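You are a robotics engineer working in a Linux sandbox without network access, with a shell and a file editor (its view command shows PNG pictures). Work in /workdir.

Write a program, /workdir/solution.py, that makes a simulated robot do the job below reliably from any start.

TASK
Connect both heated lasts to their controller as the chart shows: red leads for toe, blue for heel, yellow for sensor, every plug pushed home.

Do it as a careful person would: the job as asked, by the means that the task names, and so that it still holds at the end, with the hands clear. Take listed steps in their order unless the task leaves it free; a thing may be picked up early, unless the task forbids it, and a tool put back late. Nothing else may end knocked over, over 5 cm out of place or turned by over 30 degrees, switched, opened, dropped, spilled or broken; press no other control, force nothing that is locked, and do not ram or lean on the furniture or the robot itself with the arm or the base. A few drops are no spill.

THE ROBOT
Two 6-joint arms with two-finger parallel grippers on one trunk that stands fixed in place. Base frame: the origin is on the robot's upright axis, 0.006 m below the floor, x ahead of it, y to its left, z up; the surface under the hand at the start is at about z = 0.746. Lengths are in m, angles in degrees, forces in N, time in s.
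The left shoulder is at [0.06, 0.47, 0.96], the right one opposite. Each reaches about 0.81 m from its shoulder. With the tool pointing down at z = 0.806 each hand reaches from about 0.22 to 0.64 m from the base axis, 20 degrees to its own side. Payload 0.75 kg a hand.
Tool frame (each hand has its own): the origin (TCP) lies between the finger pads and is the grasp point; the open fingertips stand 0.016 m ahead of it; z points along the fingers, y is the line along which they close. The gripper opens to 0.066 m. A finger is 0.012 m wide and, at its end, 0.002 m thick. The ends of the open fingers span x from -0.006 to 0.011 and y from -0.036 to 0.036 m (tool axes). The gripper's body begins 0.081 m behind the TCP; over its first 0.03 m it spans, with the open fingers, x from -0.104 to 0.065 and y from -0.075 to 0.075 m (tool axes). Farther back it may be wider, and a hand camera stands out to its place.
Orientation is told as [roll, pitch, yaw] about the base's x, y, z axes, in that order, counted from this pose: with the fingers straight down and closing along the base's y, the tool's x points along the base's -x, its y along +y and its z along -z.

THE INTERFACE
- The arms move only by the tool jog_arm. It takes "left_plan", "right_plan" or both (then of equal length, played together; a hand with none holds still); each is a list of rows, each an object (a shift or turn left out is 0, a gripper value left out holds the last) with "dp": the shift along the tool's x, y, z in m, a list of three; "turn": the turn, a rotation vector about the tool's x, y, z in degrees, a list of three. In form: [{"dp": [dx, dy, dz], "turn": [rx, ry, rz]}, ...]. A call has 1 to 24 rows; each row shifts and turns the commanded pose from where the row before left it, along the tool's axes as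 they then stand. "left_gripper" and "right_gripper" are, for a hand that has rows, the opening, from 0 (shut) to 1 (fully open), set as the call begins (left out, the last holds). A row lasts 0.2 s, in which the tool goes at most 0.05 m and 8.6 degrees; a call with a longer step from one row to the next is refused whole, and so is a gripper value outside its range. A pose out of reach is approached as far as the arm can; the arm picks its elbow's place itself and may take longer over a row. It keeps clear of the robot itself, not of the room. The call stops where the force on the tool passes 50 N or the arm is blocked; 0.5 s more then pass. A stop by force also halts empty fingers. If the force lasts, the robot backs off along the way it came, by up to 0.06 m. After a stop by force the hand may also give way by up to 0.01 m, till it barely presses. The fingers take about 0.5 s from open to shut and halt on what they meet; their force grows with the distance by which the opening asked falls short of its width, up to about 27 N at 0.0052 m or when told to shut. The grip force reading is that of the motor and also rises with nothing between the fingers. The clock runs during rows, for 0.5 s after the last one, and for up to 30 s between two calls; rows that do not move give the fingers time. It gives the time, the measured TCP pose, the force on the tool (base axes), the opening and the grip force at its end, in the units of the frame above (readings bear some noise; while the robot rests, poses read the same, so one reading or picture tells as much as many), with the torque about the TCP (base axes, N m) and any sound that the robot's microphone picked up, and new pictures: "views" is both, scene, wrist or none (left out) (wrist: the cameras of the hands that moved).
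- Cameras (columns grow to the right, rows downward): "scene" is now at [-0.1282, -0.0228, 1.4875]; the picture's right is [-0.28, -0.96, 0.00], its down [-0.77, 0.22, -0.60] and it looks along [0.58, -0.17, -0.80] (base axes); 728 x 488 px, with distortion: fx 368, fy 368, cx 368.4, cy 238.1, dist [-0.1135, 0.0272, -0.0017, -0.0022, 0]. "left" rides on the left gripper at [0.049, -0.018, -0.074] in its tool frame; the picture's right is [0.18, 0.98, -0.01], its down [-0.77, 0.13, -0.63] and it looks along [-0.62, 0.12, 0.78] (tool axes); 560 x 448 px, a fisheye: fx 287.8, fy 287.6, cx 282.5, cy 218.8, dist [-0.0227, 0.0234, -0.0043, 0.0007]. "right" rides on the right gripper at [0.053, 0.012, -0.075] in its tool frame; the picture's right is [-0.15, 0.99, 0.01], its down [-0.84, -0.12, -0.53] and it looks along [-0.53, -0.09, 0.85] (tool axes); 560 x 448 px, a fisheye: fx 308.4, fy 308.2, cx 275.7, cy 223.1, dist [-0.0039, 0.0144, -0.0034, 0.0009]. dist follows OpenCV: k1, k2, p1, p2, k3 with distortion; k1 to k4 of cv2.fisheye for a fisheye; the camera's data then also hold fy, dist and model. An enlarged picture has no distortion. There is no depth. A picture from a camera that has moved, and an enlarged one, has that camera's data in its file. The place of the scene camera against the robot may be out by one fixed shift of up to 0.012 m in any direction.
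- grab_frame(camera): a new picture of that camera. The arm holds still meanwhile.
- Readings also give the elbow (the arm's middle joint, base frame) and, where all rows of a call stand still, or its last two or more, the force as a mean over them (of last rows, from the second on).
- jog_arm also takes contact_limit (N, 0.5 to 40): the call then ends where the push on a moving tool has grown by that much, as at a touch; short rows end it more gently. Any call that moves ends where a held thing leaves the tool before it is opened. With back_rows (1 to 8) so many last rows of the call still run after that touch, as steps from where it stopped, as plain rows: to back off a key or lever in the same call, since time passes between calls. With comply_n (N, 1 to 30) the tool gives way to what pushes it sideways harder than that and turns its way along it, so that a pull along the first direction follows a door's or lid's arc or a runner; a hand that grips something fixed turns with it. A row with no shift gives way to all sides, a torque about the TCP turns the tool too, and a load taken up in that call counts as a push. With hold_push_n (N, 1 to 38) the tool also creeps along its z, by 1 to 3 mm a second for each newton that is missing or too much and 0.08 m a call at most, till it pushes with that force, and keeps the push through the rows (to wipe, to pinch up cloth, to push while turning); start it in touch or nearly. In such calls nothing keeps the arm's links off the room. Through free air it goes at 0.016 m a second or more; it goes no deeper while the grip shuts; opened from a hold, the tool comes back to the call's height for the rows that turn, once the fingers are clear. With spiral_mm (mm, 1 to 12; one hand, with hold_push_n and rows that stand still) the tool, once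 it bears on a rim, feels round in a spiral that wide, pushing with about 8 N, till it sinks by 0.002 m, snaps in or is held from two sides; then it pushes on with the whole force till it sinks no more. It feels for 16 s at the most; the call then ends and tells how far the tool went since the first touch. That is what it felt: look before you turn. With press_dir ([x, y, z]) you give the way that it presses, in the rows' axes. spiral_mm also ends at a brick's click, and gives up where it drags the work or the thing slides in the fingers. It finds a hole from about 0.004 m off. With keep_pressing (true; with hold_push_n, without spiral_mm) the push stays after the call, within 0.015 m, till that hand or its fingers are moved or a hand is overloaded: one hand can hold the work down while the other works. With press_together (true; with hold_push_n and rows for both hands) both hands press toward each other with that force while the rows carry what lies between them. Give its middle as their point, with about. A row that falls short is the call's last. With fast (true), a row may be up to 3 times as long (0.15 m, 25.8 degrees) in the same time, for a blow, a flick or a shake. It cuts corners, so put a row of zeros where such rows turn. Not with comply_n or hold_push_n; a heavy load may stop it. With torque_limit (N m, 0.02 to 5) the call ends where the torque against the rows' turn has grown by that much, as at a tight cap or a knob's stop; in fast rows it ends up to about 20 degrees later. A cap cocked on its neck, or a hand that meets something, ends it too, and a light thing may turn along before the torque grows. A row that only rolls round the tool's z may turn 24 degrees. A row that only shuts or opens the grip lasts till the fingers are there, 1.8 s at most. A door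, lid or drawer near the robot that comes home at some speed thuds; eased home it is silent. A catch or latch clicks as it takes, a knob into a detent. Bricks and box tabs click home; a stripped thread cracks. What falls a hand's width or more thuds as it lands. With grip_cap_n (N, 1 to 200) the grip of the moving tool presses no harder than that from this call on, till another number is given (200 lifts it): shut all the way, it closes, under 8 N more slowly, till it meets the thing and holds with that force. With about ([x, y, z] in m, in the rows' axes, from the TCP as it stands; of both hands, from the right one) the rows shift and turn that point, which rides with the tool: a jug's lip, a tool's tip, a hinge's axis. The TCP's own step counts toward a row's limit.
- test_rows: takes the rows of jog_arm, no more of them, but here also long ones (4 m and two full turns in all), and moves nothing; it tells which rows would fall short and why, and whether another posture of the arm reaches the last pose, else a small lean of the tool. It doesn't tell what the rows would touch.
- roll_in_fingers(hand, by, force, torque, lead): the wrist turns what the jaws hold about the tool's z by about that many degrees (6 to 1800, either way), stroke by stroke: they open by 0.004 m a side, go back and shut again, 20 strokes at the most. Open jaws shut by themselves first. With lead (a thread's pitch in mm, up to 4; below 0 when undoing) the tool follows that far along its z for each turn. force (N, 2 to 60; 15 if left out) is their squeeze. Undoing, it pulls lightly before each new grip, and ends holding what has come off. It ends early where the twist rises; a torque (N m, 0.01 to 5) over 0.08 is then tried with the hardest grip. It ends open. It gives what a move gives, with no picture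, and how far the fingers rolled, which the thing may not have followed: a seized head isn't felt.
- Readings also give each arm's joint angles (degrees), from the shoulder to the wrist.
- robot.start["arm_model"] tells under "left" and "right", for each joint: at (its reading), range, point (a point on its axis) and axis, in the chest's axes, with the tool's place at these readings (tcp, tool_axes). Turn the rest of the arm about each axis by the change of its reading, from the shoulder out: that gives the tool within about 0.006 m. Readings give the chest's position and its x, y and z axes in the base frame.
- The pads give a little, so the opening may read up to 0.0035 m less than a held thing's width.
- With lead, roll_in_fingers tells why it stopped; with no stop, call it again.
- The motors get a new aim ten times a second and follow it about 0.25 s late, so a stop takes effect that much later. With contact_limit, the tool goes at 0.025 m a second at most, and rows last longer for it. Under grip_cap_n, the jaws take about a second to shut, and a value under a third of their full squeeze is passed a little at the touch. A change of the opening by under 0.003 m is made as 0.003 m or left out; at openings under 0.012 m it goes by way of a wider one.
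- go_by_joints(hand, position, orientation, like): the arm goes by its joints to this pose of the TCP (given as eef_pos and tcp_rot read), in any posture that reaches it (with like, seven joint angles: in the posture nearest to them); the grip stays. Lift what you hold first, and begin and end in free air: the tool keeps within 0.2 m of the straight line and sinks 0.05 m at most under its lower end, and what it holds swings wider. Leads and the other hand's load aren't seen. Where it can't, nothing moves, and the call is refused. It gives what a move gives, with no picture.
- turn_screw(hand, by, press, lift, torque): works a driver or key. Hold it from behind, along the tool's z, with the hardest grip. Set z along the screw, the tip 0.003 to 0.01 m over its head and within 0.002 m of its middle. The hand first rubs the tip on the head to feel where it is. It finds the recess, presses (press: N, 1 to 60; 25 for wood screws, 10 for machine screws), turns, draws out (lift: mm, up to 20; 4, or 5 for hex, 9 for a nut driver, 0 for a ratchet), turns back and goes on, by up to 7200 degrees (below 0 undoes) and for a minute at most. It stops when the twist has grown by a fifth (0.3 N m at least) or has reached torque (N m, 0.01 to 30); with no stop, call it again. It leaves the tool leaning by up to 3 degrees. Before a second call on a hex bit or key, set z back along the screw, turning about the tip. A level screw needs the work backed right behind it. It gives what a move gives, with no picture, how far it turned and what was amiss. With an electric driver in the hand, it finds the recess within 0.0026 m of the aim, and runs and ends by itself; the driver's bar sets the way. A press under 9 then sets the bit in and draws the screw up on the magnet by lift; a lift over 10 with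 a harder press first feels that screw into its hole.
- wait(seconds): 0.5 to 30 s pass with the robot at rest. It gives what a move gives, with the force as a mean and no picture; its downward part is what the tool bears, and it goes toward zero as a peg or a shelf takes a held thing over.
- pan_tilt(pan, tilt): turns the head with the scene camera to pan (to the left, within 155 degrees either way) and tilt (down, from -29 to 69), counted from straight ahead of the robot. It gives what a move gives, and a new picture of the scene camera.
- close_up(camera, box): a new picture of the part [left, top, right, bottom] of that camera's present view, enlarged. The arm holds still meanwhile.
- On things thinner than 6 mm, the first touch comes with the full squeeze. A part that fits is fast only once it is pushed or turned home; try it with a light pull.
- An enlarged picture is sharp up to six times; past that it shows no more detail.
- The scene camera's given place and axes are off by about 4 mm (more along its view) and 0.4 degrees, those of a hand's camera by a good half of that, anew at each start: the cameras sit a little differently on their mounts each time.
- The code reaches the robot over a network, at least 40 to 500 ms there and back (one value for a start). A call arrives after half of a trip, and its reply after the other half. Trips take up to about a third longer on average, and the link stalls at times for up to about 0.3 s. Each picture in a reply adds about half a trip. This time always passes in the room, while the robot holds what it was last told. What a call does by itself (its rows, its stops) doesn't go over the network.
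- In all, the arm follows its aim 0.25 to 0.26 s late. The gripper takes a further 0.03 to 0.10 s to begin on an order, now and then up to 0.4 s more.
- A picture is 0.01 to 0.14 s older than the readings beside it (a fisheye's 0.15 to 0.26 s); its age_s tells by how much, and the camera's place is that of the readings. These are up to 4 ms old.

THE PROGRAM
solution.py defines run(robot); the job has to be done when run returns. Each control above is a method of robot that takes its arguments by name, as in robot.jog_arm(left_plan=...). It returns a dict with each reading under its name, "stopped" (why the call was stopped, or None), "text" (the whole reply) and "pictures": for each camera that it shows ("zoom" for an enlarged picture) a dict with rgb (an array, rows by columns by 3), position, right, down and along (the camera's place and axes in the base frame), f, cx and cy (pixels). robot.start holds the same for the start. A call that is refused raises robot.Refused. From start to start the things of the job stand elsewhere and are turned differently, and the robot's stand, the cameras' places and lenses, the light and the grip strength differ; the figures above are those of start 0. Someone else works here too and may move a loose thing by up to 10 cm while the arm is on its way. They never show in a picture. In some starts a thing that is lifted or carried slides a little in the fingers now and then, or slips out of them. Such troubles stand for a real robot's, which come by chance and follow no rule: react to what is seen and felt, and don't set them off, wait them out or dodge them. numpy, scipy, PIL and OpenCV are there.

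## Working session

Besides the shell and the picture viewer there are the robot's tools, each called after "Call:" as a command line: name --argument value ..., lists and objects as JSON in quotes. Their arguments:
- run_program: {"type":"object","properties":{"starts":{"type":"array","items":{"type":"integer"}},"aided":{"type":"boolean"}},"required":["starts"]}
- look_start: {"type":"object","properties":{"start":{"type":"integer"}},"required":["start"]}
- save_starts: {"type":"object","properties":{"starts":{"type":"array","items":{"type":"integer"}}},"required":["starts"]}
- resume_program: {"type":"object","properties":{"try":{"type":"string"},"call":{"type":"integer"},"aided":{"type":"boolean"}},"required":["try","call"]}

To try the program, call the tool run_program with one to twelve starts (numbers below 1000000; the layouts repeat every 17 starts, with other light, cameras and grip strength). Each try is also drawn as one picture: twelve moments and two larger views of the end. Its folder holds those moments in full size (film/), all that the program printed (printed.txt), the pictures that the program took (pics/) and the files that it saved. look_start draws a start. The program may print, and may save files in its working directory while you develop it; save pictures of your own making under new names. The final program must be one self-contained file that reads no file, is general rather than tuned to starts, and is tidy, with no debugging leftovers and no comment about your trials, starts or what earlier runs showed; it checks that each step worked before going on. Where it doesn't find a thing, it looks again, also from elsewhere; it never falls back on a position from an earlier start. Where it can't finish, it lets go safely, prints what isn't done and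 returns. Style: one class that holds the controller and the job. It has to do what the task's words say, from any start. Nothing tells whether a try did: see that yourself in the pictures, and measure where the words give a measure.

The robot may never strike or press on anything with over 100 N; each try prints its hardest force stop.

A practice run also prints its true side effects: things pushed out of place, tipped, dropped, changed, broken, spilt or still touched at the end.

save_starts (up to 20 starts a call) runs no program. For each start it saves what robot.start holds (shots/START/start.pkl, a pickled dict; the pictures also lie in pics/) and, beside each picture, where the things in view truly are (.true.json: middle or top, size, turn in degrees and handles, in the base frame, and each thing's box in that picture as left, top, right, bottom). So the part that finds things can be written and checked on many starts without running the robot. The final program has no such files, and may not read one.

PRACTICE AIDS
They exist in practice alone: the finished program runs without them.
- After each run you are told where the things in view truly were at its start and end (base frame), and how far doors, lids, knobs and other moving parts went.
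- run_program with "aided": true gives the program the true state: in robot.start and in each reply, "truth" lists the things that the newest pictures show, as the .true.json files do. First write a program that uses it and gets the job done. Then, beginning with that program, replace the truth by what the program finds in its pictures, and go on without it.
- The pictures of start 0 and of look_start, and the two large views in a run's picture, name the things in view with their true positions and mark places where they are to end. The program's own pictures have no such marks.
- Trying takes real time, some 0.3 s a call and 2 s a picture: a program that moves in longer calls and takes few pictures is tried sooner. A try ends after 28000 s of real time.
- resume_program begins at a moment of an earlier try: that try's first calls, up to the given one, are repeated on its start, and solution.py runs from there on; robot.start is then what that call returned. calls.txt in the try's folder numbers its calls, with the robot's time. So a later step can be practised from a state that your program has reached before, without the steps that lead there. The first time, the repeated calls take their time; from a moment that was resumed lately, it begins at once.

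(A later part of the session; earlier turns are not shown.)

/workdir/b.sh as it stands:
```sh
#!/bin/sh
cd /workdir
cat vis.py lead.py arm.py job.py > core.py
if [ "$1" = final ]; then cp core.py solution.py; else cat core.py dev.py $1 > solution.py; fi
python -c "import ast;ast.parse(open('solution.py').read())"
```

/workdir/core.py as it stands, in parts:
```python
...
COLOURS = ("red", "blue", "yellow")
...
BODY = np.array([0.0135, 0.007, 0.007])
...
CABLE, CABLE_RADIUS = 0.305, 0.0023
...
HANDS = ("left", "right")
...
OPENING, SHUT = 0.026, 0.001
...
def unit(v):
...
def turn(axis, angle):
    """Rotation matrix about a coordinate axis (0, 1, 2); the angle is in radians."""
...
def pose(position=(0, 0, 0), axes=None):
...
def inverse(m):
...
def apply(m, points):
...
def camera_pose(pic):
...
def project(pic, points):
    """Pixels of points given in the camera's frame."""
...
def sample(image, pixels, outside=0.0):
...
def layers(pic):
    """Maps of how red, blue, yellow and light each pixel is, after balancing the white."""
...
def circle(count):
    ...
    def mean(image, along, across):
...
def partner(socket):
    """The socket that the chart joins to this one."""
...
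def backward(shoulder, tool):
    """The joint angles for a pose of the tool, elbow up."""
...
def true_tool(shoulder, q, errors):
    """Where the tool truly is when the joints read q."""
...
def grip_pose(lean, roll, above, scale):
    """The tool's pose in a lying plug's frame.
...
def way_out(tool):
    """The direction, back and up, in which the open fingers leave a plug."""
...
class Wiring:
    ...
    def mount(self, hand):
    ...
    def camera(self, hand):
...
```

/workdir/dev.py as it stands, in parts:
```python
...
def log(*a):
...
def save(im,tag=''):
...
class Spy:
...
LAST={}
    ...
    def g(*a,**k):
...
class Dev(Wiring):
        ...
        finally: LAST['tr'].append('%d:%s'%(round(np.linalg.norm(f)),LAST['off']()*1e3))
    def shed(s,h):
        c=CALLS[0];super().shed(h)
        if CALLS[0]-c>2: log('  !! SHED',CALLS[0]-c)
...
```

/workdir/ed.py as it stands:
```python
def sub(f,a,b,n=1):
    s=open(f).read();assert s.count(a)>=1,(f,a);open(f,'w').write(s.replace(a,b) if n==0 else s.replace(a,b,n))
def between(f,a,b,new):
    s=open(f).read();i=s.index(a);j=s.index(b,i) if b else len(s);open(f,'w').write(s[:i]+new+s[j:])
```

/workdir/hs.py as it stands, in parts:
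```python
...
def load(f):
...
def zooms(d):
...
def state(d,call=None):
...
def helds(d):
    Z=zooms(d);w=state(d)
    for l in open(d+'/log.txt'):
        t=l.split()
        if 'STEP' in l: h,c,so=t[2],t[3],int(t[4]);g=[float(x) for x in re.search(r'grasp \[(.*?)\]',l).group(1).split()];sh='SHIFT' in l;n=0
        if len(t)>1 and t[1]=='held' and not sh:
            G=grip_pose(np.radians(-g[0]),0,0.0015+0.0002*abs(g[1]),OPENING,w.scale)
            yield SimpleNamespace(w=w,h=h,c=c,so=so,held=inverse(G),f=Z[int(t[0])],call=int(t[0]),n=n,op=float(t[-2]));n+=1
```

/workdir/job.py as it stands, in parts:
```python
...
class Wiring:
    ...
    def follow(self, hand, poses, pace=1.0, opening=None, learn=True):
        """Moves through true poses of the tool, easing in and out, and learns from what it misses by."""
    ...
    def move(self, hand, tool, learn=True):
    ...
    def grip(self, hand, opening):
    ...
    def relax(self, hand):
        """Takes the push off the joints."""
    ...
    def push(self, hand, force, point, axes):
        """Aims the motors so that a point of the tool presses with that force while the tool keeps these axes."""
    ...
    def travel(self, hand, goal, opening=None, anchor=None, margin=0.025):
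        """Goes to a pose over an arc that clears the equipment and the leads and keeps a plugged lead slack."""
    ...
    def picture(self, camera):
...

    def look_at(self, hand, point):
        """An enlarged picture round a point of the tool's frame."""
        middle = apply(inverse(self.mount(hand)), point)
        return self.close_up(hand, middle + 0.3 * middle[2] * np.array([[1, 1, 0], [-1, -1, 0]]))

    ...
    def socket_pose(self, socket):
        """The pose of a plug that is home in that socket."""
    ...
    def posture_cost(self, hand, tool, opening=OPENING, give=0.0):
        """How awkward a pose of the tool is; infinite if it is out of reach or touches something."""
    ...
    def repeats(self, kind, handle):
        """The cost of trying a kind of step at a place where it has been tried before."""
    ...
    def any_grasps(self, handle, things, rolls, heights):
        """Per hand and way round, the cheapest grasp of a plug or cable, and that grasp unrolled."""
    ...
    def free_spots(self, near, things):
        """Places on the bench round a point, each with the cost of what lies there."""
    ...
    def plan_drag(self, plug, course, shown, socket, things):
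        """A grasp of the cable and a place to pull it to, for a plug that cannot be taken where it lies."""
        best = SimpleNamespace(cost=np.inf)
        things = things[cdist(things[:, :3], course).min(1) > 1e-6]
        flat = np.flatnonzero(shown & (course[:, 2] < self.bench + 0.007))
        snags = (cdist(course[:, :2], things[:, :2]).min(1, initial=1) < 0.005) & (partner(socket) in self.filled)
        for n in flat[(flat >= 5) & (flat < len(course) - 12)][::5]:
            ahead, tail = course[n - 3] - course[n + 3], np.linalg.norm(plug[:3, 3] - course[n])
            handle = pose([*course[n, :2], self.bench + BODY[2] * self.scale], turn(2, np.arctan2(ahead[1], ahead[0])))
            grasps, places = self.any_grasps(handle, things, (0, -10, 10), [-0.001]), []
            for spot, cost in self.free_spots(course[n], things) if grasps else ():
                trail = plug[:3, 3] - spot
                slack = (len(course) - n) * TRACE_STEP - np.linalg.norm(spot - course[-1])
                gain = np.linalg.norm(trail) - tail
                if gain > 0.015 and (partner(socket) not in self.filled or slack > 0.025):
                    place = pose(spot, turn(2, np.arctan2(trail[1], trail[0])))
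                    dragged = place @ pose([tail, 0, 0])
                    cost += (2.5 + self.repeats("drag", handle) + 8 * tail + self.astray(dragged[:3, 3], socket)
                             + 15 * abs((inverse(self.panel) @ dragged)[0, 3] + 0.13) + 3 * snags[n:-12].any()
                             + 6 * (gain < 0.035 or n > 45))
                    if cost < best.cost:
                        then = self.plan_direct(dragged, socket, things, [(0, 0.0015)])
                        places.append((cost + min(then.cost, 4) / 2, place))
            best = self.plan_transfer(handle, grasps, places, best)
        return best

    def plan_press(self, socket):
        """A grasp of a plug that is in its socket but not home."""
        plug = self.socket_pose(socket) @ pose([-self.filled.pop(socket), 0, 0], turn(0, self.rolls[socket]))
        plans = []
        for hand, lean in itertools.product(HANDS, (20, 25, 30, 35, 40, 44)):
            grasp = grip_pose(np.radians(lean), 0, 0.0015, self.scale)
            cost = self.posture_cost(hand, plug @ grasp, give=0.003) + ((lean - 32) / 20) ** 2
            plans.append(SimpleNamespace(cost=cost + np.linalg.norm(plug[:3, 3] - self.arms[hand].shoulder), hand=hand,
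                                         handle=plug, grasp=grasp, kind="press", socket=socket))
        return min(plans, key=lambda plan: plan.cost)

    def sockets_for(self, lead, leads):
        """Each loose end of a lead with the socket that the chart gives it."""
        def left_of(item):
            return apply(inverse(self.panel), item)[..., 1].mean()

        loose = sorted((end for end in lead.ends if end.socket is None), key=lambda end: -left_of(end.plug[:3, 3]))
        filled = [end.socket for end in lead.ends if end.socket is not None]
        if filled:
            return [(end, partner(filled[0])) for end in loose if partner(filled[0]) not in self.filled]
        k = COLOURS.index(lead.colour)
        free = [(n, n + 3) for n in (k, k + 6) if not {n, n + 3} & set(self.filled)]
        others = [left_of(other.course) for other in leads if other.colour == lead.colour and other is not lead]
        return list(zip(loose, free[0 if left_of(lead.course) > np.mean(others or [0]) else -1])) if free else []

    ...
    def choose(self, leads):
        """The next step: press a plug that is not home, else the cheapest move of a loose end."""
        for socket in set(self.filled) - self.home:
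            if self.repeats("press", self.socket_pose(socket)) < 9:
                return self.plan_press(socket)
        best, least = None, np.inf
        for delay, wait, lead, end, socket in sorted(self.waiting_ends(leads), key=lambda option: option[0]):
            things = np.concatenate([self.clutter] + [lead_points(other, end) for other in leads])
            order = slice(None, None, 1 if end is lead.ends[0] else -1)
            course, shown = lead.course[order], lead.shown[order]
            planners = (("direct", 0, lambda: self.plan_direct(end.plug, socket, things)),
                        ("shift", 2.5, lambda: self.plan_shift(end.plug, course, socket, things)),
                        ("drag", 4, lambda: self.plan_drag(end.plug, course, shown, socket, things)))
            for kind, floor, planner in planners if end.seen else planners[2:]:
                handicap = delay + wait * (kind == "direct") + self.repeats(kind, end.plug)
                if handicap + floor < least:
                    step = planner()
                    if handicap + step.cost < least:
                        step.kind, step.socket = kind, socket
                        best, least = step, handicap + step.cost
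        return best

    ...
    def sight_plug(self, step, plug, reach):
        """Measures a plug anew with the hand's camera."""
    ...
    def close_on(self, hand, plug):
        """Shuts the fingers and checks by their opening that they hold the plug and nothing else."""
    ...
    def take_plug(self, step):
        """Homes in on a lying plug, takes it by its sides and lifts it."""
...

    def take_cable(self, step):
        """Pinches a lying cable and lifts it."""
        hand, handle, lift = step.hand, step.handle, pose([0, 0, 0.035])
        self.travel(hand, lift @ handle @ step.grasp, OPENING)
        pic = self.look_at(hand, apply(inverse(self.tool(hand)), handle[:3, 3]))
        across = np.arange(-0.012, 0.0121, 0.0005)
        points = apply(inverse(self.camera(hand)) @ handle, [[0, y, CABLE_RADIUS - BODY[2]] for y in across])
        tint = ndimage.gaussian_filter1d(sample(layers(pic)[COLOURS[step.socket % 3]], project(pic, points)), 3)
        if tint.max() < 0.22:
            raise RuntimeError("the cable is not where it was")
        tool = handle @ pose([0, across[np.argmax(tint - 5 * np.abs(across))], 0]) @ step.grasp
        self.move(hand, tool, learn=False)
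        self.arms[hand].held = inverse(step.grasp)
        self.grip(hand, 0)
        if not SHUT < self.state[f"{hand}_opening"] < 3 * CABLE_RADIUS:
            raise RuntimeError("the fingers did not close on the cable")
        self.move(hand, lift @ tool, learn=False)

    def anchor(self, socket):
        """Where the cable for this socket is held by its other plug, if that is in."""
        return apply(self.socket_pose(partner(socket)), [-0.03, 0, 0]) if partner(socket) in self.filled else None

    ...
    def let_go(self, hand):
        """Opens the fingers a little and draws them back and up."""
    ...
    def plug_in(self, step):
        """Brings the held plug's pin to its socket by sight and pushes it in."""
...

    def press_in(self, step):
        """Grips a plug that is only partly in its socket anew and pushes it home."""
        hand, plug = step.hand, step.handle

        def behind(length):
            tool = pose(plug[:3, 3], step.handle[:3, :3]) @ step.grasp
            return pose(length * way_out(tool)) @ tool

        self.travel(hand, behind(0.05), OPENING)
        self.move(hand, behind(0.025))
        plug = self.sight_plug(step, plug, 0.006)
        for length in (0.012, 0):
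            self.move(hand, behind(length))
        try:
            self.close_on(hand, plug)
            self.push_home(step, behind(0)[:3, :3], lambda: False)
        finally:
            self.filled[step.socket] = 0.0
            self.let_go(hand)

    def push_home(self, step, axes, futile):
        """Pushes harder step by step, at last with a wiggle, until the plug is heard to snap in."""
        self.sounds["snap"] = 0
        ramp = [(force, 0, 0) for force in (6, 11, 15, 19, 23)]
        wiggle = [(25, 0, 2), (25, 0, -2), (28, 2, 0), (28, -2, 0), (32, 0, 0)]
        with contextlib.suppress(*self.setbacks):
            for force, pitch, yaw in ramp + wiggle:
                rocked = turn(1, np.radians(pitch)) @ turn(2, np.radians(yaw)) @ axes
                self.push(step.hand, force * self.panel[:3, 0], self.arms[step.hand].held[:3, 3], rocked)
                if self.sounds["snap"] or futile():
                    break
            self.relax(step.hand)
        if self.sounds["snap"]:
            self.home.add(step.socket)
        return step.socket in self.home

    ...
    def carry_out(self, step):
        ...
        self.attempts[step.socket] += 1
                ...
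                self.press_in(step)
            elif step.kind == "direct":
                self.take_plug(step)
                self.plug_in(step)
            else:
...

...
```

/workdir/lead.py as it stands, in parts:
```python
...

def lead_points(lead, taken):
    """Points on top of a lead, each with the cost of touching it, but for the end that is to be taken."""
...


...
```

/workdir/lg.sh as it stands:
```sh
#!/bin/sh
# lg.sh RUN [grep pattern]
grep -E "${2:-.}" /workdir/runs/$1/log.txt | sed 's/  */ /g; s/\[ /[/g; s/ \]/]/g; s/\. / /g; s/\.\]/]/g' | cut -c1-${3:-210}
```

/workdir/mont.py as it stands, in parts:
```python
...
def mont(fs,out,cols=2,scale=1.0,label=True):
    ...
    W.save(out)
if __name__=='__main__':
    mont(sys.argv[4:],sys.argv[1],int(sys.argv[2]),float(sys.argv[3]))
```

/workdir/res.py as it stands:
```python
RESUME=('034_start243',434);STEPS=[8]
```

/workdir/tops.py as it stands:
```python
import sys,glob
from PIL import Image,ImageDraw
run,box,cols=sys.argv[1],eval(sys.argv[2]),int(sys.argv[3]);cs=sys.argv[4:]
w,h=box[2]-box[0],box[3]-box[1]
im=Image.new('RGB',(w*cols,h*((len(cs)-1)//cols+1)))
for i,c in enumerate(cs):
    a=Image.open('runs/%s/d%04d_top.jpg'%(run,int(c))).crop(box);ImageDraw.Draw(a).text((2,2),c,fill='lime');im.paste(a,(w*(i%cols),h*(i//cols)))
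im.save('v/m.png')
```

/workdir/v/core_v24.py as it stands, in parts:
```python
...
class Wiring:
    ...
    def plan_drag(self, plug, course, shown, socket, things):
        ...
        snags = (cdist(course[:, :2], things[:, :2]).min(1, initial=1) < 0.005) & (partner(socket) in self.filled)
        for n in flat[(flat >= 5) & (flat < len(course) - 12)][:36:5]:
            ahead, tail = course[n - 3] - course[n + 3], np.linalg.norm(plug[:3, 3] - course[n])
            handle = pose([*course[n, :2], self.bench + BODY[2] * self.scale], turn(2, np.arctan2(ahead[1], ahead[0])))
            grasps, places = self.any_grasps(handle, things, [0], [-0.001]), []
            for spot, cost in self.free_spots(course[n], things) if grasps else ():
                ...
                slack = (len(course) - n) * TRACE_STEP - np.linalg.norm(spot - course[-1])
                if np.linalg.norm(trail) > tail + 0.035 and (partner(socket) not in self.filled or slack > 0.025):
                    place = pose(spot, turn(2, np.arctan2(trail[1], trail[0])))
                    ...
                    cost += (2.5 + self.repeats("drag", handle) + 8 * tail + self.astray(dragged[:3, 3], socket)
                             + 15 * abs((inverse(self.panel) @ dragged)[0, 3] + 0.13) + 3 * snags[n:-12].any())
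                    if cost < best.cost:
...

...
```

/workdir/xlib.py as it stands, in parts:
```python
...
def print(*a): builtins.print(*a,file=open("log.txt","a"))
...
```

```bash
cd /workdir && sed -n 76,175p vis.py
```

```text
# ---------------------------------------------------------------- geometry

def unit(v):
    v = np.asarray(v, float)
    return v / np.maximum(np.linalg.norm(v, axis=-1, keepdims=True), 1e-12)


def turn(axis, angle):
    """Rotation matrix about a coordinate axis (0, 1, 2); the angle is in radians."""
    c, s = np.cos(angle), np.sin(angle)
    i, j = (axis + 1) % 3, (axis + 2) % 3
    m = np.eye(3)
    m[i, i], m[i, j], m[j, i], m[j, j] = c, -s, s, c
    return m


def pose(position=(0, 0, 0), axes=None):
    m = np.eye(4)
    m[:3, 3] = position
    if axes is not None:
        m[:3, :3] = axes
    return m


def inverse(m):
    return pose(-m[:3, :3].T @ m[:3, 3], m[:3, :3].T)


def apply(m, points):
    return np.asarray(points, float) @ m[:3, :3].T + m[:3, 3]


def twist(x):
    """The pose of a shift and a rotation vector."""
    return pose(x[:3], cv2.Rodrigues(np.asarray(x[3:6], float))[0])


def untwist(m):
    return np.r_[m[:3, 3], Rotation.from_matrix(m[:3, :3]).as_rotvec()]


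def levelled(m):
    """A pose with its heading kept and its tilt taken out."""
    return pose(m[:3, 3], turn(2, np.arctan2(m[1, 0], m[0, 0])))


def robust_fit(residuals, x, sigma, cut, rounds=4):
    """Gauss-Newton with Tukey weights and a zero-mean prior of width sigma on x."""
    sigma = np.asarray(sigma, float)
    for _ in range(rounds):
        r = residuals(x)
        jac = np.stack([(residuals(x + d) - r) * 1e3 for d in np.diag(sigma * 1e-3)], 1)
        w = np.clip(1 - (r / cut) ** 2, 0, 1) ** 2 / (cut / 3) ** 2
        normal = jac.T @ (jac * w[:, None]) + np.eye(len(x))
        x = x - sigma * np.linalg.solve(normal, jac.T @ (w * r) + x / sigma)
    return x


# ---------------------------------------------------------------- pictures

def camera_pose(pic):
    axes = np.stack([pic["right"], pic["down"], pic["along"]], 1)
    return pose(pic["position"], Rotation.from_matrix(axes).as_matrix())


def lens(pic):
    matrix = np.array([[pic["f"], 0, pic["cx"]], [0, pic.get("fy", pic["f"]), pic["cy"]], [0, 0, 1.0]])
    return matrix, np.asarray(pic.get("dist", np.zeros(5)), float)


def project(pic, points):
    """Pixels of points given in the camera's frame."""
    points = np.asarray(points, float)
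    matrix, dist = lens(pic)
    flat = (points[..., :2] / np.maximum(points[..., 2:], 1e-3)).reshape(-1, 2)
    if pic.get("model") == "fisheye":
        pixels = cv2.fisheye.distortPoints(flat[None], matrix, dist)
    elif dist.any():
        flat = np.c_[np.clip(flat, -1.6, 1.6), np.ones(len(flat))]
        pixels = cv2.projectPoints(flat, np.zeros(3), np.zeros(3), matrix, dist)[0]
    else:
        pixels = flat * np.diag(matrix)[:2] + matrix[:2, 2]
    return pixels.reshape(points.shape[:-1] + (2,))


def rays(pic, pixels):
    """Lines of sight, in the camera's frame, through pixels."""
    undistort = cv2.fisheye.undistortPoints if pic.get("model") == "fisheye" else cv2.undistortPoints
    flat = undistort(np.array(pixels, float).reshape(-1, 1, 2), *lens(pic)).reshape(-1, 2)
    return unit(np.c_[flat, np.ones(len(flat))])


def on_plane(camera, sights, axis, level=0.0):
    """Where lines of sight meet the plane on which one coordinate equals level."""
    ways = sights @ camera[:3, :3].T
    return camera[:3, 3] + ways * ((level - camera[axis, 3]) / ways[..., axis])[..., None]


def sample(image, pixels, outside=0.0):
    return ndimage.map_coordinates(image, [pixels[..., 1], pixels[..., 0]], order=1, cval=outside)
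```

```bash
cd /workdir && cat > an22.py <<'E'
# offline test of cable triangulation on recorded drags
from hs import *
from mont import mont
def drags(d):
    L=open(d+'/log.txt').read().split('\n');out=[];cur=None
    for l in L:
        if ' STEP ' in l:
            cur=None
            if 'SHIFT-drag' in l:
                t=l.split();v=[[float(x) for x in g.split()] for g in re.findall(r'\[(.*?)\]',l)]
                cur=SimpleNamespace(d=d,call=int(t[0]),hand=t[2],colour=t[3],at=v[0],yaw=v[1][2],res='ok');out.append(cur)
        elif 'SETBACK' in l and cur: cur.res=l.split('SETBACK')[1][:22]
    return out
def prep(x):
    w=state(x.d,x.call);Z=zooms(x.d);c=min(k for k in Z if k>x.call);pic=load(Z[c]);a=w.arms[x.hand]
    cam=true_tool(a.shoulder,backward(a.shoulder,camera_pose(pic)@inverse(a.mount)),a.errors)@w.mount(x.hand)
    return w,pic,cam,w.panel@pose(np.array(x.at)/1e3,turn(2,np.radians(x.yaw)))
def seek_cable(pic,colour,camera,handle,eye):
    sight=eye-handle[:3,3]
    rise,aside=np.mgrid[0:0.05:0.002,-0.012:0.0121:0.0005].reshape(2,-1)
    shifts=np.outer(rise,sight/sight[2])+np.outer(aside,handle[:3,1])
    axis=apply(inverse(camera),apply(handle,[[x,0,CABLE_RADIUS-BODY[2]] for x in (-.002,0,.002)])+shifts[:,None])
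    across=np.cross(axis,handle[:3,0]@camera[:3,:3]);across*=CABLE_RADIUS/np.linalg.norm(across,axis=-1,keepdims=True)
    tint=np.clip(layers(pic)[colour]/0.2-0.5,0,1)
    sc=sum(wt*sample(tint,project(pic,axis+k*across)).mean(1) for k,wt in ((-1.3,-.25),(-.8,.33),(0,.34),(.8,.33),(1.3,-.25)))
    b=np.argmax(sc-25*np.abs(aside)-2*rise)
    return rise[b],aside[b],sc[b],axis[b],across[b]
if __name__=='__main__':
    ims=[]
    for d in sorted(glob.glob('runs/02[237]_*')+glob.glob('runs/034_*')):
        if '208' in d: continue
        for x in drags(d):
            w,pic,cam,H=prep(x)
            r,a,s,ax,ac=seek_cable(pic,x.colour,cam,H,np.array(w.lenses['scene']['position']))
            print(d[-3:],x.call,x.colour[0],'%d %.1f %.2f'%(r*1e3,a*1e3,s),x.res[:14],end=' | ')
            if x.res!='ok' or r>.007:
                im=pic['rgb'].copy()
                for k in (-1,1):
                    for p in project(pic,ax+k*ac): cv2.circle(im,tuple(np.round(p).astype(int).tolist()),3,(0,255,0),-1)
                cv2.circle(im,tuple(np.round(project(pic,apply(inverse(cam),H[:3,3]))).astype(int).tolist()),5,(255,255,255),-1)
                cv2.putText(im,'%s %d h%d %s'%(d[-3:],x.call,r*1e3,x.res[:12]),(5,35),0,1.1,(0,255,0),2);ims.append(im)
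    mont(ims,'v/m.png',7,.38)
E
python an22.py
```

```text
104 354 y 0 2.0 1.00 ok | 105 323 y 0 1.5 1.00 ok | 105 367 y 2 -3.5 0.98 ok | 105 382 y 0 -3.0 0.98 ok | 105 398 y 2 -6.0 1.00 ok | 105 414 y 6 0.5 1.00 ok | 105 428 y 16 2.5 1.00  the fingers d | 105 441 y 30 -0.5 1.00  the cable is  | 105 448 y 20 1.5 0.96  the cable is  | 105 455 y 0 0.0 0.84  stopped in ro | 107 399 y 0 -1.5 1.00 ok | 108 346 r 0 -1.5 0.98 ok | 108 417 b 0 0.0 1.00 ok | 108 431 b 2 0.0 0.99 ok | 108 445 b 0 -1.0 0.64 ok | 108 461 b 20 0.0 0.67  the fingers d | 108 474 b 8 0.5 1.00  the fingers d | 108 487 b 16 0.0 0.99  the fingers d | 108 498 b 28 0.0 1.00  the fingers d | 108 509 b 10 -3.0 0.62 ok | 108 525 b 2 0.0 0.67 ok | 109 346 y 0 -2.0 1.00 ok | 109 493 r 0 2.0 1.00 ok | 109 508 r 0 3.0 1.00 ok | 117 228 b 0 2.5 1.00 ok | 117 244 b 6 -0.5 1.00 ok | 122 236 y 0 1.0 1.00 ok | 125 142 b 2 2.0 1.00 ok | 126 453 r 0 -1.0 1.00 ok | 207 180 b 4 0.0 1.00 ok | 207 255 y 0 0.0 0.99 ok | 209 356 y 0 -2.5 1.00  the fingers d | 209 369 y 0 -3.0 1.00  the fingers d | 209 382 y 0 -6.5 1.00 ok | 211 418 r 0 0.5 0.99 ok | 214 365 r 6 0.5 1.00 ok | 219 201 b 0 -6.5 0.98 ok | 224 174 r 0 -3.0 0.96 ok | 224 270 b 8 0.0 1.00 ok | 224 305 b 38 -2.5 0.25  the cable is  | 224 383 b 0 0.0 0.00  the cable is  | 224 405 b 0 0.0 0.00  the cable is  | 226 351 y 0 -3.0 0.98 ok | 226 401 y 0 -0.5 0.91 ok | 226 416 y 6 0.0 1.00 ok | 228 412 r 8 0.0 1.00 ok | 241 257 y 0 1.0 1.00 ok | 242 135 y 0 0.0 0.98 ok | 243 299 y 0 0.0 1.00 ok | 244 149 b 0 4.0 0.99 ok | 244 234 r 2 -5.5 0.99 ok | 258 235 y 0 1.0 1.00 ok | 258 402 y 0 1.5 0.95 ok | 258 470 y 0 0.0 1.00 ok | 259 133 y 0 -3.0 0.91  the fingers d | 259 152 y 0 -3.5 0.95  the fingers d | 259 171 y 0 -3.5 0.95 ok | 259 210 y 0 -4.0 0.98 ok | 260 400 b 0 2.5 1.00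 ok | 
```

View /workdir/v/m.png

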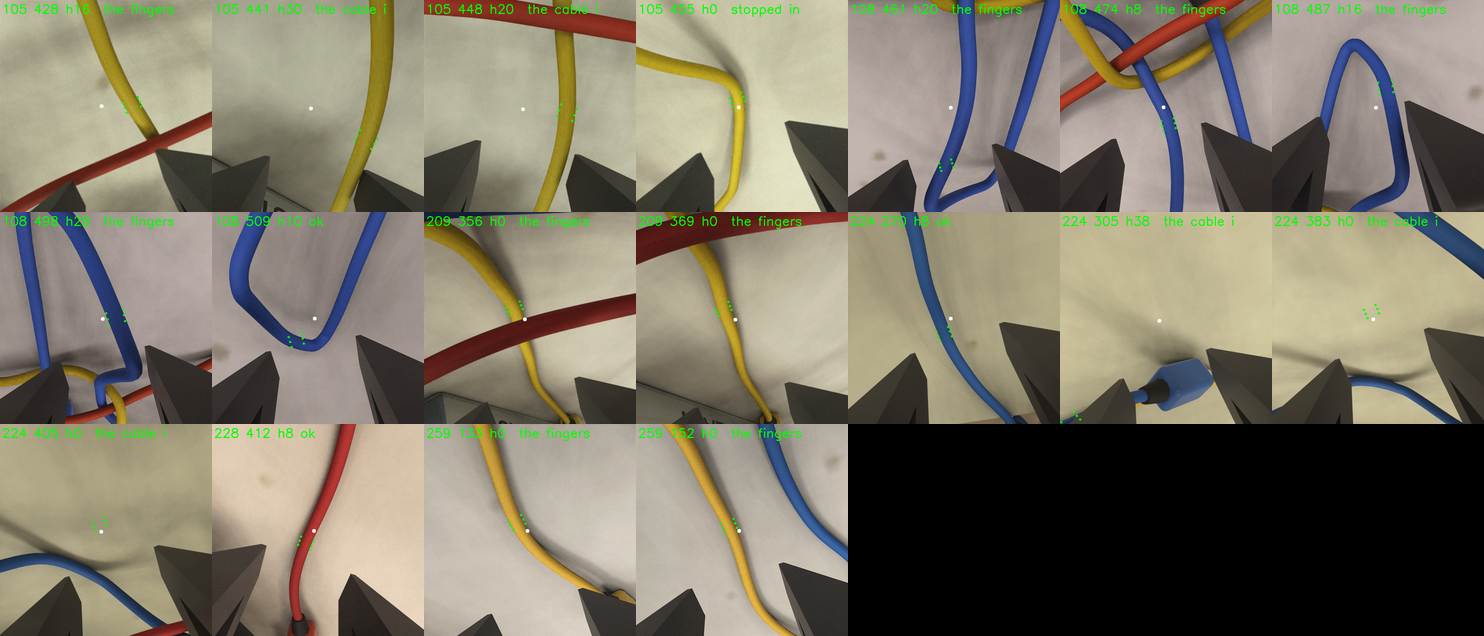

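```bash
cd /workdir && awk '$1>=356 && $1<=390' runs/027_start209/log.txt | grep -v SURVEY | sed 's/  */ /g' | cut -c1-130 | head -32; echo; awk '$1>=133 && $1<=178' runs/034_start259/log.txt | grep -v SURVEY | sed 's/  */ /g' | cut -c1-130 | head -40; for r in 027_start209 034_start259; do grep " plug \[" runs/$r/log.txt | grep -v ring | sed 's/.*\] \[\(.*\)\] \[.*/\1/' | awk '{printf "%s ", $3}'; echo; done
```

```text
 356 STEP right yellow 2 cost 17.0 at [-68.7 160.7 -32.6] [ 0. 0. 67.4] grasp [-42. 0. -0.] z8 SHIFT-drag [-160. 80.7 -32.6] [ 0. 
 358 mv [ 1.5 -0.9 0.1] [ -9. -10. 5.]
 360 mv [ 7.1 1.2 11.1] [-6. -6. 9.]
 361 grip 0.0
 361 SETBACK the fingers did not close on the cable
 363 mv [ 2.1 -1.4 -1.6] [10. 11. -5.]
 365 mv [ 0.8 -0.6 -2.2] [-5. 2. -5.]
 369 STEP right yellow 2 cost 17.8 at [-63. 176.1 -32.6] [ 0. 0. 70.4] grasp [-42. 0. -0.] z8 SHIFT-drag [-125. 96.1 -32.6] [ 0. 0
 371 mv [ 2.3 -0.1 1.4] [-12. -12. 4.]
 373 mv [2.7 1.7 8. ] [-10. -9. 9.]
 374 grip 0.0
 374 SETBACK the fingers did not close on the cable
 376 mv [ 1.4 -1.4 -2.5] [11. 13. -6.]
 378 mv [ 0.6 -2.2 -0.8] [ 1. -0. 4.]
 382 STEP left yellow 2 cost 9.7 at [-72.9 198.8 -32.6] [ 0. 0. 70.] grasp [-15. 0. -0.] z9 SHIFT-drag [-200. 118.8 -32.6] [ 0. 0.
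 383 mv [ 0.2 1. -2.9] [-10. 12. 3.]
 385 mv [-0.6 0.5 -0.1] [-9. 9. 3.]
 386 grip 0.0032
 387 mv [ 0.2 -0.2 -1.4] [ 4. -5. -6.]
 388 mv [21.4 12.5 0.6] [-2. 16. 3.]
 389 mv [23.5 13. 1. ] [4. 3. 4.]

 133 STEP right yellow 2 cost 5.4 at [-120.1 206.5 -34.3] [ 0. 0. 76.] grasp [-30. 0. -0.] z9 SHIFT-drag [-125. 126.5 -34.3] [ 0. 
 135 mv [1.8 1.2 2.5] [-12. -12. 2.]
 137 mv [2.1 2. 3.9] [-7. -6. 4.]
 138 grip 0.0 21.0
 138 SETBACK the fingers did not close on the cable
 140 mv [ 1.3 0.4 -0.9] [11. 12. -4.]
 141 grip 0.0 20.4
 144 mv [-0.6 1.9 1.7] [ 0. 1. -5.]
 149 mv [-1.5 -0.2 -2.5] [-10. -4. -2.]
 151 mv [ 1.2 0.9 -1.4] [-6. 2. -5.]
 152 STEP right yellow 2 cost 5.6 at [-138.3 166. -34.3] [ 0. 0. 76.8] grasp [-15. 0. -0.] z9 SHIFT-drag [-125. 86. -34.3] [ 0. 0.
 154 mv [ 1.6 -0.4 1.3] [-12. -12. 2.]
 156 mv [ 1.4 -0.2 1.8] [-11. -11. 4.]
 157 grip 0.0 20.7
 157 SETBACK the fingers did not close on the cable
 159 mv [ 0.2 -0.7 -2.1] [14. 14. -4.]
 160 grip 0.0 20.1
 163 mv [-1.1 -0.8 1.9] [ 0. 0. -5.]
 168 mv [-1. -0.8 -1.9] [-9. -5. -0.]
 170 mv [ 0.8 0.9 -2.1] [-6. 1. -4.]
 171 STEP right yellow 2 cost 5.6 at [-141.1 147.5 -34.3] [ 0. 0. 82.7] grasp [-15. 0. -0.] z9 SHIFT-drag [-125. 67.5 -34.3] [ 0. 
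 173 mv [ 1.2 -0.2 1.1] [-11. -12. 3.]
 175 mv [ 2.2 -0.1 1.3] [-12. -11. 2.]
 176 grip 0.0032 25.8
 177 mv [-0.1 -0.4 -2.4] [ 9. 8. -5.]
 178 mv [-0.5 0.4 0.2] [1. 1. 3.]
-0.7 -0.4 -0.9 -0.5 -2.9 -0.5 -4.1 0. -2.2 0.8 -1.9 0.3 -1.3 -0.1 0. -0. -2.2 0.2 0.6 -0.3 -0.5 0. -2.9 -0.3 -2.4 -0.2 
-1.4 0.1 -1.5 -0.2 -1.1 -0.3 -1.1 0. -3.4 0.4 -3.2 -0.1 -1.9 -0.4 -2.1 -0.4 -1.8 0.3 -2.4 -0.3 -1.9 0.1 -1.6 0.1 -0.8 -0.6 -1.3 0. -0.9 -0.2 -2.3 0.2 -1.8 -0.1 
```

```bash
cd /workdir && python - <<'E'
from ed import *
sub('lead.py','''def lead_points(lead, taken):''','''def seek_cable(pic, colour, camera, handle, eye):
    """The shift from where a cable seemed, from the eye, to lie on the bench to where a close picture shows it.

    Its place and its width in the picture tell how high it stands along that line of sight.
    """
    sight = eye - handle[:3, 3]
    rise, aside = np.mgrid[0:0.05:0.002, -0.012:0.0121:0.0005].reshape(2, -1)
    shifts = np.outer(rise, sight / sight[2]) + np.outer(aside, handle[:3, 1])
    piece = apply(handle, [[x, 0, CABLE_RADIUS - BODY[2]] for x in (-0.002, 0, 0.002)])
    points = apply(inverse(camera), piece + shifts[:, None])
    across = CABLE_RADIUS * unit(np.cross(points, handle[:3, 0] @ camera[:3, :3]))
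    tint = np.clip(layers(pic)[colour] / 0.2 - 0.5, 0, 1)
    inside, beside = (np.mean([sample(tint, project(pic, points + k * across)) for k in ks], (0, 2))
                      for ks in ((-0.8, 0, 0.8), (-1.3, 1.3)))
    best = np.argmax(inside - beside / 2 - 25 * np.abs(aside) - 2 * rise)
    return shifts[best] if inside[best] - beside[best] / 2 > 0.55 else None


def lead_points(lead, taken):''')
between('job.py','''    def take_cable(self, step):''','''    def anchor(self''','''    def take_cable(self, step):
        """Pinches a cable, which may lie on the bench or stand in a loop above it, and lifts it."""
        hand, middle, tool = step.hand, step.handle[:3, 3], step.handle @ step.grasp
        self.travel(hand, pose([0, 0, 0.055]) @ tool, OPENING)
        pic = self.look_at(hand, apply(inverse(self.tool(hand)), middle), 0.45)
        shift = seek_cable(pic, COLOURS[step.socket % 3], self.camera(hand), step.handle,
                           np.array(self.lenses["scene"]["position"]))
        if shift is None or not np.isfinite(self.posture_cost(hand, pose(shift) @ tool, give=0.006)):
            raise RuntimeError("the cable is not where it was")
        pinch = pose([*shift[:2], max(shift[2] - 0.008, -0.0015)]) @ tool
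        self.follow(hand, [pose([0, 0, 0.02]) @ pinch, pinch], 0.4, learn=False)
        self.arms[hand].held = inverse(step.grasp)
        self.grip(hand, 0)
        if not SHUT < self.state[f"{hand}_opening"] < 3 * CABLE_RADIUS:
            raise RuntimeError("the fingers did not close on the cable")
        self.move(hand, pose([*shift[:2], 0.035]) @ tool, learn=False)

''')
sub('job.py','''    def look_at(self, hand, point):''','''    def look_at(self, hand, point, spread=0.3):''')
sub('job.py','''middle + 0.3 * middle[2] *''','''middle + spread * middle[2] *''')
E
grep -n "def spread" *.py | head; sed -i 's/def look_at(self, hand, point, spread=0.3)/def look_at(self, hand, point, wide=0.3)/; s/middle + spread \* middle\[2\]/middle + wide * middle[2]/' job.py
cat >> dev.py <<'E'
_sc=seek_cable
def seek_cable(pic,*a):
    r=_sc(pic,*a);save(pic['rgb'],'cable');log('  cable',None if r is None else r*1e3);return r
E
./b.sh res.py
```

```text
core.py:393:def spread(points, pixels, count):
solution.py:393:def spread(points, pixels, count):
vis.py:393:def spread(points, pixels, count):
```

Call:
resume_program --try "034_start243" --call 434

```text
start 243: the program ran to its end; ended at 1461 s after 213 calls; force stops 0; side effects: none; picture: runs/036_start243/film.png
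truly, at the start (base frame, m): red lead middle [0.439, 0.081, 0.74]; red plug middle [0.467, 0.251, 0.742], turned -166.0 degrees; red plug middle [0.441, -0.092, 0.742], turned -4.0 degrees; blue lead middle [0.395, 0.211, 0.74]; blue plug middle [0.258, 0.307, 0.742], turned -83.0 degrees; blue plug middle [0.483, 0.065, 0.742], turned -71.0 degrees; yellow lead middle [0.506, 0.08, 0.738]; yellow plug middle [0.494, 0.255, 0.742], turned -12.0 degrees; yellow plug middle [0.522, -0.087, 0.742], turned -143.0 degrees; red lead middle [0.539, -0.295, 0.738]; red plug middle [0.523, -0.121, 0.742], turned -63.0 degrees; red plug middle [0.571, -0.465, 0.742], turned 138.0 degrees; blue lead middle [0.408, -0.222, 0.738]; blue plug middle [0.342, -0.061, 0.742], turned -20.0 degrees; blue plug middle [0.497, -0.37, 0.742], turned -80.0 degrees; yellow lead middle [0.489, -0.298, 0.739]
truly, at the end (base frame, m): red lead middle [0.433, 0.119, 0.759]; red plug middle [0.495, 0.226, 0.777], turned 20.0 degrees; red plug middle [0.528, 0.033, 0.777], turned 179.0 degrees; blue lead middle [0.409, 0.214, 0.773]; blue plug middle [0.501, 0.18, 0.777], turned 95.0 degrees; blue plug middle [0.459, 0.178, 0.747], turned -129.0 degrees; yellow lead middle [0.449, 0.027, 0.76]; yellow plug middle [0.512, 0.137, 0.777], turned 63.0 degrees; yellow plug middle [0.544, -0.057, 0.777], turned 118.0 degrees; red lead middle [0.486, -0.211, 0.763]; red plug middle [0.55, -0.102, 0.777], turned 37.0 degrees; red plug middle [0.581, -0.295, 0.777], turned -91.0 degrees; blue lead middle [0.493, -0.253, 0.765]; blue plug middle [0.557, -0.147, 0.777], turned 34.0 degrees; blue plug middle [0.588, -0.34, 0.777], turned -80.0 degrees; yellow lead middle [0.5, -0.3, 0.76]
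```

```bash
cd /workdir && ./lg.sh 036_start243 "STEP|SETBACK|END|grip 0.00|!!|cable" 150; python tops.py 036_start243 "(200,130,560,430)" 4 $(ls runs/036_start243/*top* | sed 's/.*d0//; s/_top.jpg//' | tail -8)
```

```text
 437 STEP left blue 4 cost 13.9 at [-30.5 350.8 -32.5] [0 0 -27] grasp [-30 10 -0] z11 SHIFT-drag [-160 310.8 -32.5] [0 0 -35.5]
 439 cable [-33.4 -15.1 42]
 441 grip 0.0019 27.9
 469 STEP left blue 4 cost 9.5 at [-75.5 335.4 -32.5] [0 0 -41] grasp [-15 10 -0] z11 SHIFT-drag [-200 255.4 -32.5] [0 0 -5.7]
 471 cable [-23.9 -10.9 32]
 473 grip 0.0015 27.8
 479 grip 0.0015 28.1
 481 grip 0.0015 28.4
 483 grip 0.0015 27.5
 485 grip 0.0015 28.4
 487 grip 0.0015 27.8
 489 grip 0.0015 27.7
 491 grip 0.0015 28.3
 493 grip 0.0015 28.4
 495 grip 0.0015 28.2
 497 grip 0.0015 28.0
 498 !! SHED 20
 503 STEP left blue 4 cost 8.8 at [-113.8 303.8 -32.5] [0 0 -23] grasp [-15 0 -0] z9 SHIFT-drag [-200 183.8 -32.5] [0 0 22]
 505 cable [-11.1 -4.5 16]
 507 grip 0.0015 28.0
 513 grip 0.0012 27.6
 515 grip 0.0015 28.0
 517 grip 0.0015 28.2
 519 grip 0.0015 28.5
 521 grip 0.0015 27.7
 523 grip 0.0015 27.8
 525 grip 0.0015 27.4
 527 grip 0.0015 28.1
 529 grip 0.0015 28.0
 531 grip 0.0015 28.0
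 532 !! SHED 20
 537 STEP left blue 4 cost 7.5 at [-149.1 262.6 -32.5] [0 0 1.2] grasp [-15 0 -0] z9 SHIFT-drag [-200 142.6 -32.5] [0 0 42.7]
 539 cable [-0.2 1 0]
 541 grip 0.0028 27.8
 543 !! jog_arm stopped in row 15 (left hand): the arm was blocked; the commanded pose is now the measured one ['stopped in row 15 (left hand): the ar
 543 SETBACK stopped in row 15 (left hand): the arm was blocked; the commanded pose is now the measured one
 554 STEP left blue 4 cost 17.4 at [-194.2 226.2 -32.5] [0 0 174.7] grasp [-15 0 -0] z9 SHIFT-drag [-125 306.2 -32.5] [-0 -0 -162.1]
 557 cable [-0 0.5 0]
 559 grip 0.0031 27.7
 565 grip 0.004 27.5
 568 !! SHED 4
 578 STEP left blue 4 cost 9.2 at [-121.1 342.1 -32.5] [0 0 -8.9] grasp [-15 0 -0] z9 SHIFT-drag [-200 182.1 -32.5] [0 0 26.4]
 580 cable [-19 -9.7 28]
 582 grip 0.0031 28.3
 594 STEP left blue 4 cost 17.7 at [-190.4 267.6 -32.5] [0 0 172] grasp [-15 0 -0] z9 SHIFT-drag [-125 347.6 -32.5] [-0 -0 -162.8]
 597 cable [-1.2 -0.4 2]
 599 grip 0.0034 28.4
 605 grip 0.0034 28.4
 607 grip 0.0034 27.4
 609 grip 0.0034 27.9
 611 grip 0.0034 27.8
 613 grip 0.0031 28.6
 615 grip 0.0031 27.5
 617 grip 0.0031 28.2
 619 grip 0.0031 27.8
 621 grip 0.0031 28.2
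 623 grip 0.0031 27.9
 624 !! SHED 20
 630 STEP left blue 4 cost 10.6 at [-64.2 384.8 -32.5] [0 0 -37.8] grasp [-15 10 -0] z11 SHIFT-drag [-200 224.8 -32.5] [0 0 15.1]
 632 cable [-38.8 -24.7 48]
 634 SETBACK the fingers did not close on the cable
 647 END 11 missing [4] steps 24 t=620
```

View /workdir/v/m.png

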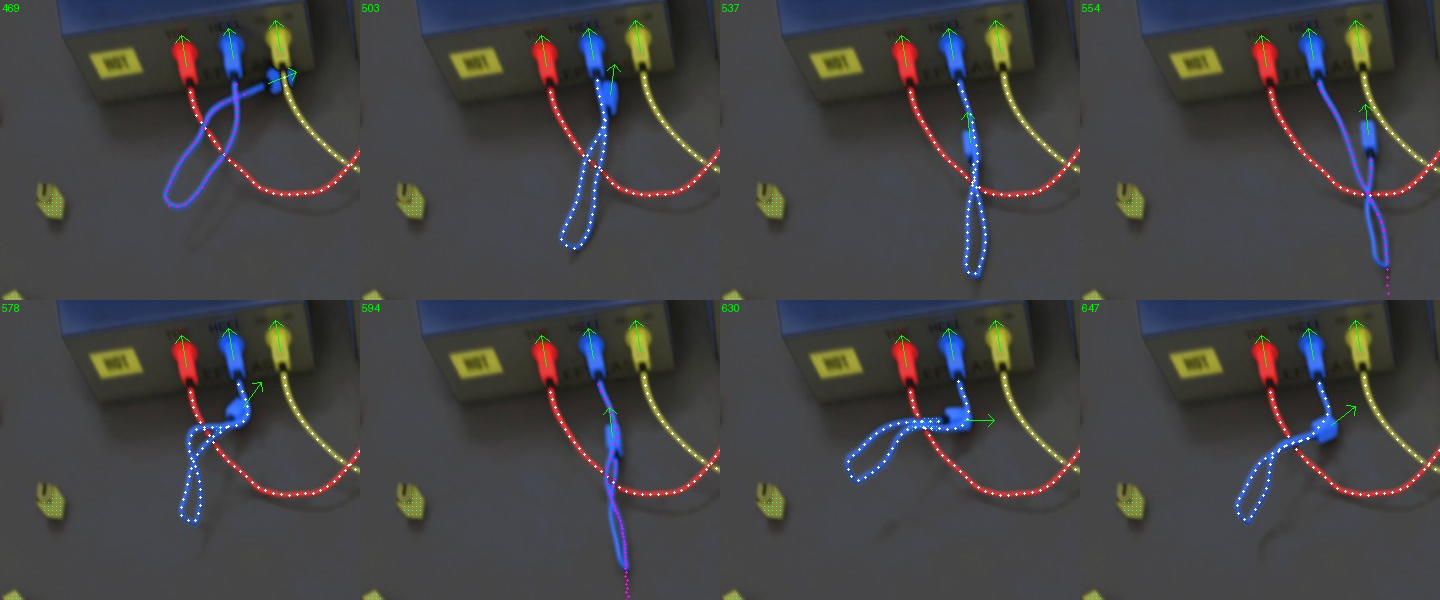

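```bash
cd /workdir && python - <<'E'
from ed import *
sub('job.py',"[::5]:","[:36:5]:")
sub('job.py',"self.any_grasps(handle, things, (0, -10, 10), [-0.001]), []","self.any_grasps(handle, things, [0], [-0.001]), []")
sub('job.py','''                gain = np.linalg.norm(trail) - tail
                if gain > 0.015 and (partner(socket) not in self.filled or slack > 0.025):''','''                if np.linalg.norm(trail) > tail + 0.035 and (partner(socket) not in self.filled or slack > 0.025):''')
sub('job.py',''' + 3 * snags[n:-12].any()
                             + 6 * (gain < 0.035 or n > 45))''',''' + 3 * snags[n:-12].any())''')
between('job.py','''    def plan_press(self, socket):''','''    def sockets_for''','''    def plan_regrip(self, socket):
        """A grasp of a plug that is in its socket."""
        out, plans = self.filled.pop(socket), []
        plug = self.socket_pose(socket) @ pose([-out, 0, 0], turn(0, self.rolls[socket]))
        for hand, lean in itertools.product(HANDS, (20, 25, 30, 35, 40, 44)):
            grasp = grip_pose(np.radians(lean), 0, 0.0015, self.scale)
            cost = self.posture_cost(hand, plug @ grasp, give=0.003) + ((lean - 32) / 20) ** 2
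            plans.append(SimpleNamespace(cost=cost + np.linalg.norm(plug[:3, 3] - self.arms[hand].shoulder), hand=hand,
                                         handle=plug, grasp=grasp, kind="press", socket=socket))
        self.filled[socket] = out
        return min(plans, key=lambda plan: plan.cost)

    def plan_lift(self, socket, things):
        """A grasp of a begun lead's first plug, and a pose from which its loose one hangs over a free place."""
        if partner(socket) not in self.filled or self.repeats("lift", self.socket_pose(partner(socket))) >= 9:
            return SimpleNamespace(cost=np.inf)
        step, near = self.plan_regrip(partner(socket)), apply(self.panel, [-0.2, self.row[socket], 0])
        spot = min(self.free_spots(near, things), key=lambda spot: spot[1] + 20 * np.linalg.norm(spot[0] - near))[0]
        step.place = pose(spot, self.panel[:3, :3]) @ pose([0.06, 0, CABLE + 0.05])
        drags = sum(past.kind == "drag" and past.socket == socket for past in self.tried)
        step.cost += (max(11 - 2.5 * drags, 4) + self.repeats("lift", step.handle)
                      + self.posture_cost(step.hand, step.place @ step.grasp))
        return step

''')
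sub('job.py',"return self.plan_press(socket)","return self.plan_regrip(socket)")
sub('job.py','''shown, socket, things)))
            for kind''','''shown, socket, things)),
                        ("lift", 4, lambda: self.plan_lift(socket, things)))
            for kind''')
sub('job.py',"step.kind, step.socket = kind, socket","step.kind, step.socket = kind, partner(socket) if kind == \"lift\" else socket")
between('job.py','''    def press_in(self, step):''','''    def push_home''','''    def regrip(self, step):
        """Grips a plug that is in its socket."""
        hand, plug = step.hand, step.handle

        def behind(length):
            tool = pose(plug[:3, 3], step.handle[:3, :3]) @ step.grasp
            return pose(length * way_out(tool)) @ tool

        self.travel(hand, behind(0.05), OPENING)
        self.move(hand, behind(0.025))
        plug = self.sight_plug(step, plug, 0.006)
        for length in (0.012, 0):
            self.move(hand, behind(length))
        try:
            self.close_on(hand, plug)
        except self.setbacks:
            self.let_go(hand)
            raise

    def press_in(self, step):
        """Pushes home a plug that is only partly in its socket."""
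        self.regrip(step)
        self.push_home(step, (step.handle @ step.grasp)[:3, :3], lambda: False)
        self.filled[step.socket] = 0.0
        self.let_go(step.hand)

    def lift_lead(self, step):
        """Pulls a plug out again and lifts its lead clear, so that the loose end comes down on a free place."""
        hand, arm, inward = step.hand, self.arms[step.hand], self.panel[:3, 0]
        self.regrip(step)
        out = self.tool(hand)[:3, 3] @ inward - 0.016
        with contextlib.suppress(*self.setbacks):
            for force in range(5, 30, 3):
                if self.tool(hand)[:3, 3] @ inward > out:
                    self.push(hand, -force * inward, arm.held[:3, 3], (step.handle @ step.grasp)[:3, :3])
            self.relax(hand)
        if self.tool(hand)[:3, 3] @ inward > out or self.state[f"{hand}_opening"] < 0.008:
            self.let_go(hand)
            raise RuntimeError("the plug did not come out")
        self.sounds["pop"] -= step.socket in self.home
        self.home.discard(step.socket)
        del self.filled[step.socket]
        self.travel(hand, pose([0, 0, -0.2]) @ step.place @ step.grasp)
        for drop in (0, 0.1):
            self.move(hand, pose([0, 0, -drop]) @ step.place @ step.grasp, learn=False)

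''')
sub('job.py','''            elif step.kind == "direct":
                self.take_plug(step)
                self.plug_in(step)''','''            elif step.kind in ("direct", "lift"):
                (self.take_plug if step.kind == "direct" else self.lift_lead)(step)
                self.plug_in(step)''')
sub('dev.py',"    def shed(s,h):","""    def lift_lead(s,st):
        h=st.hand;LAST['tr']=[];LAST['off']=lambda:(inverse(s.socket_pose(st.socket))@s.tool(h)@s.arms[h].held)[:3,3]
        try: super().lift_lead(st)
        finally: log('  PULL',' '.join(LAST['tr']))
    def shed(s,h):""")
E
cat > res.py <<'E'
RESUME=('034_start243',434);STEPS=[5]
_m=Dev.move
def m(s,h,t,learn=True):
    _m(s,h,t,learn)
    if t[2,3]>s.bench+.22: save(s.picture('scene')['rgb'],'hang')
Dev.move=m
E
./b.sh res.py; python an15.py 034_start243 347 437
```

```text
tart243 347 8 ['r##', 'r##', 'boo', 'bo#', 'y##', 'y#o'] direct right 7 0.2 -212,51,102 [-35.   0.  -0.] z11  t 1.1 1.7
tart243 437 11 ['r##', 'r##', 'b##', 'bo#', 'y##', 'y##'] t 1.1 0.8
```

Call:
resume_program --try "034_start243" --call 434

```text
start 243: the program ran to its end; ended at 961 s after 6 calls; force stops 0; side effects: none; picture: runs/037_start243/film.png
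truly, at the start (base frame, m): red lead middle [0.439, 0.081, 0.74]; red plug middle [0.467, 0.251, 0.742], turned -166.0 degrees; red plug middle [0.441, -0.092, 0.742], turned -4.0 degrees; blue lead middle [0.395, 0.211, 0.74]; blue plug middle [0.258, 0.307, 0.742], turned -83.0 degrees; blue plug middle [0.483, 0.065, 0.742], turned -71.0 degrees; yellow lead middle [0.506, 0.08, 0.738]; yellow plug middle [0.494, 0.255, 0.742], turned -12.0 degrees; yellow plug middle [0.522, -0.087, 0.742], turned -143.0 degrees; red lead middle [0.539, -0.295, 0.738]; red plug middle [0.523, -0.121, 0.742], turned -63.0 degrees; red plug middle [0.571, -0.465, 0.742], turned 138.0 degrees; blue lead middle [0.408, -0.222, 0.738]; blue plug middle [0.342, -0.061, 0.742], turned -20.0 degrees; blue plug middle [0.497, -0.37, 0.742], turned -80.0 degrees; yellow lead middle [0.489, -0.298, 0.739]
truly, at the end (base frame, m): red lead middle [0.432, 0.118, 0.761]; red plug middle [0.495, 0.226, 0.777], turned 25.0 degrees; red plug middle [0.528, 0.033, 0.777], turned -177.0 degrees; blue lead middle [0.456, 0.205, 0.774]; blue plug middle [0.503, 0.181, 0.777], turned 70.0 degrees; blue plug middle [0.518, 0.123, 0.746], turned -79.0 degrees; yellow lead middle [0.449, 0.027, 0.761]; yellow plug middle [0.512, 0.137, 0.777], turned 130.0 degrees; yellow plug middle [0.544, -0.057, 0.777], turned 120.0 degrees; red lead middle [0.486, -0.211, 0.763]; red plug middle [0.55, -0.102, 0.777], turned 37.0 degrees; red plug middle [0.581, -0.295, 0.777], turned -91.0 degrees; blue lead middle [0.493, -0.253, 0.765]; blue plug middle [0.557, -0.147, 0.777], turned 34.0 degrees; blue plug middle [0.588, -0.34, 0.777], turned -80.0 degrees; yellow lead middle [0.5, -0.3, 0.76]
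Not done: the blue plug for the controller's left side is not in.
```

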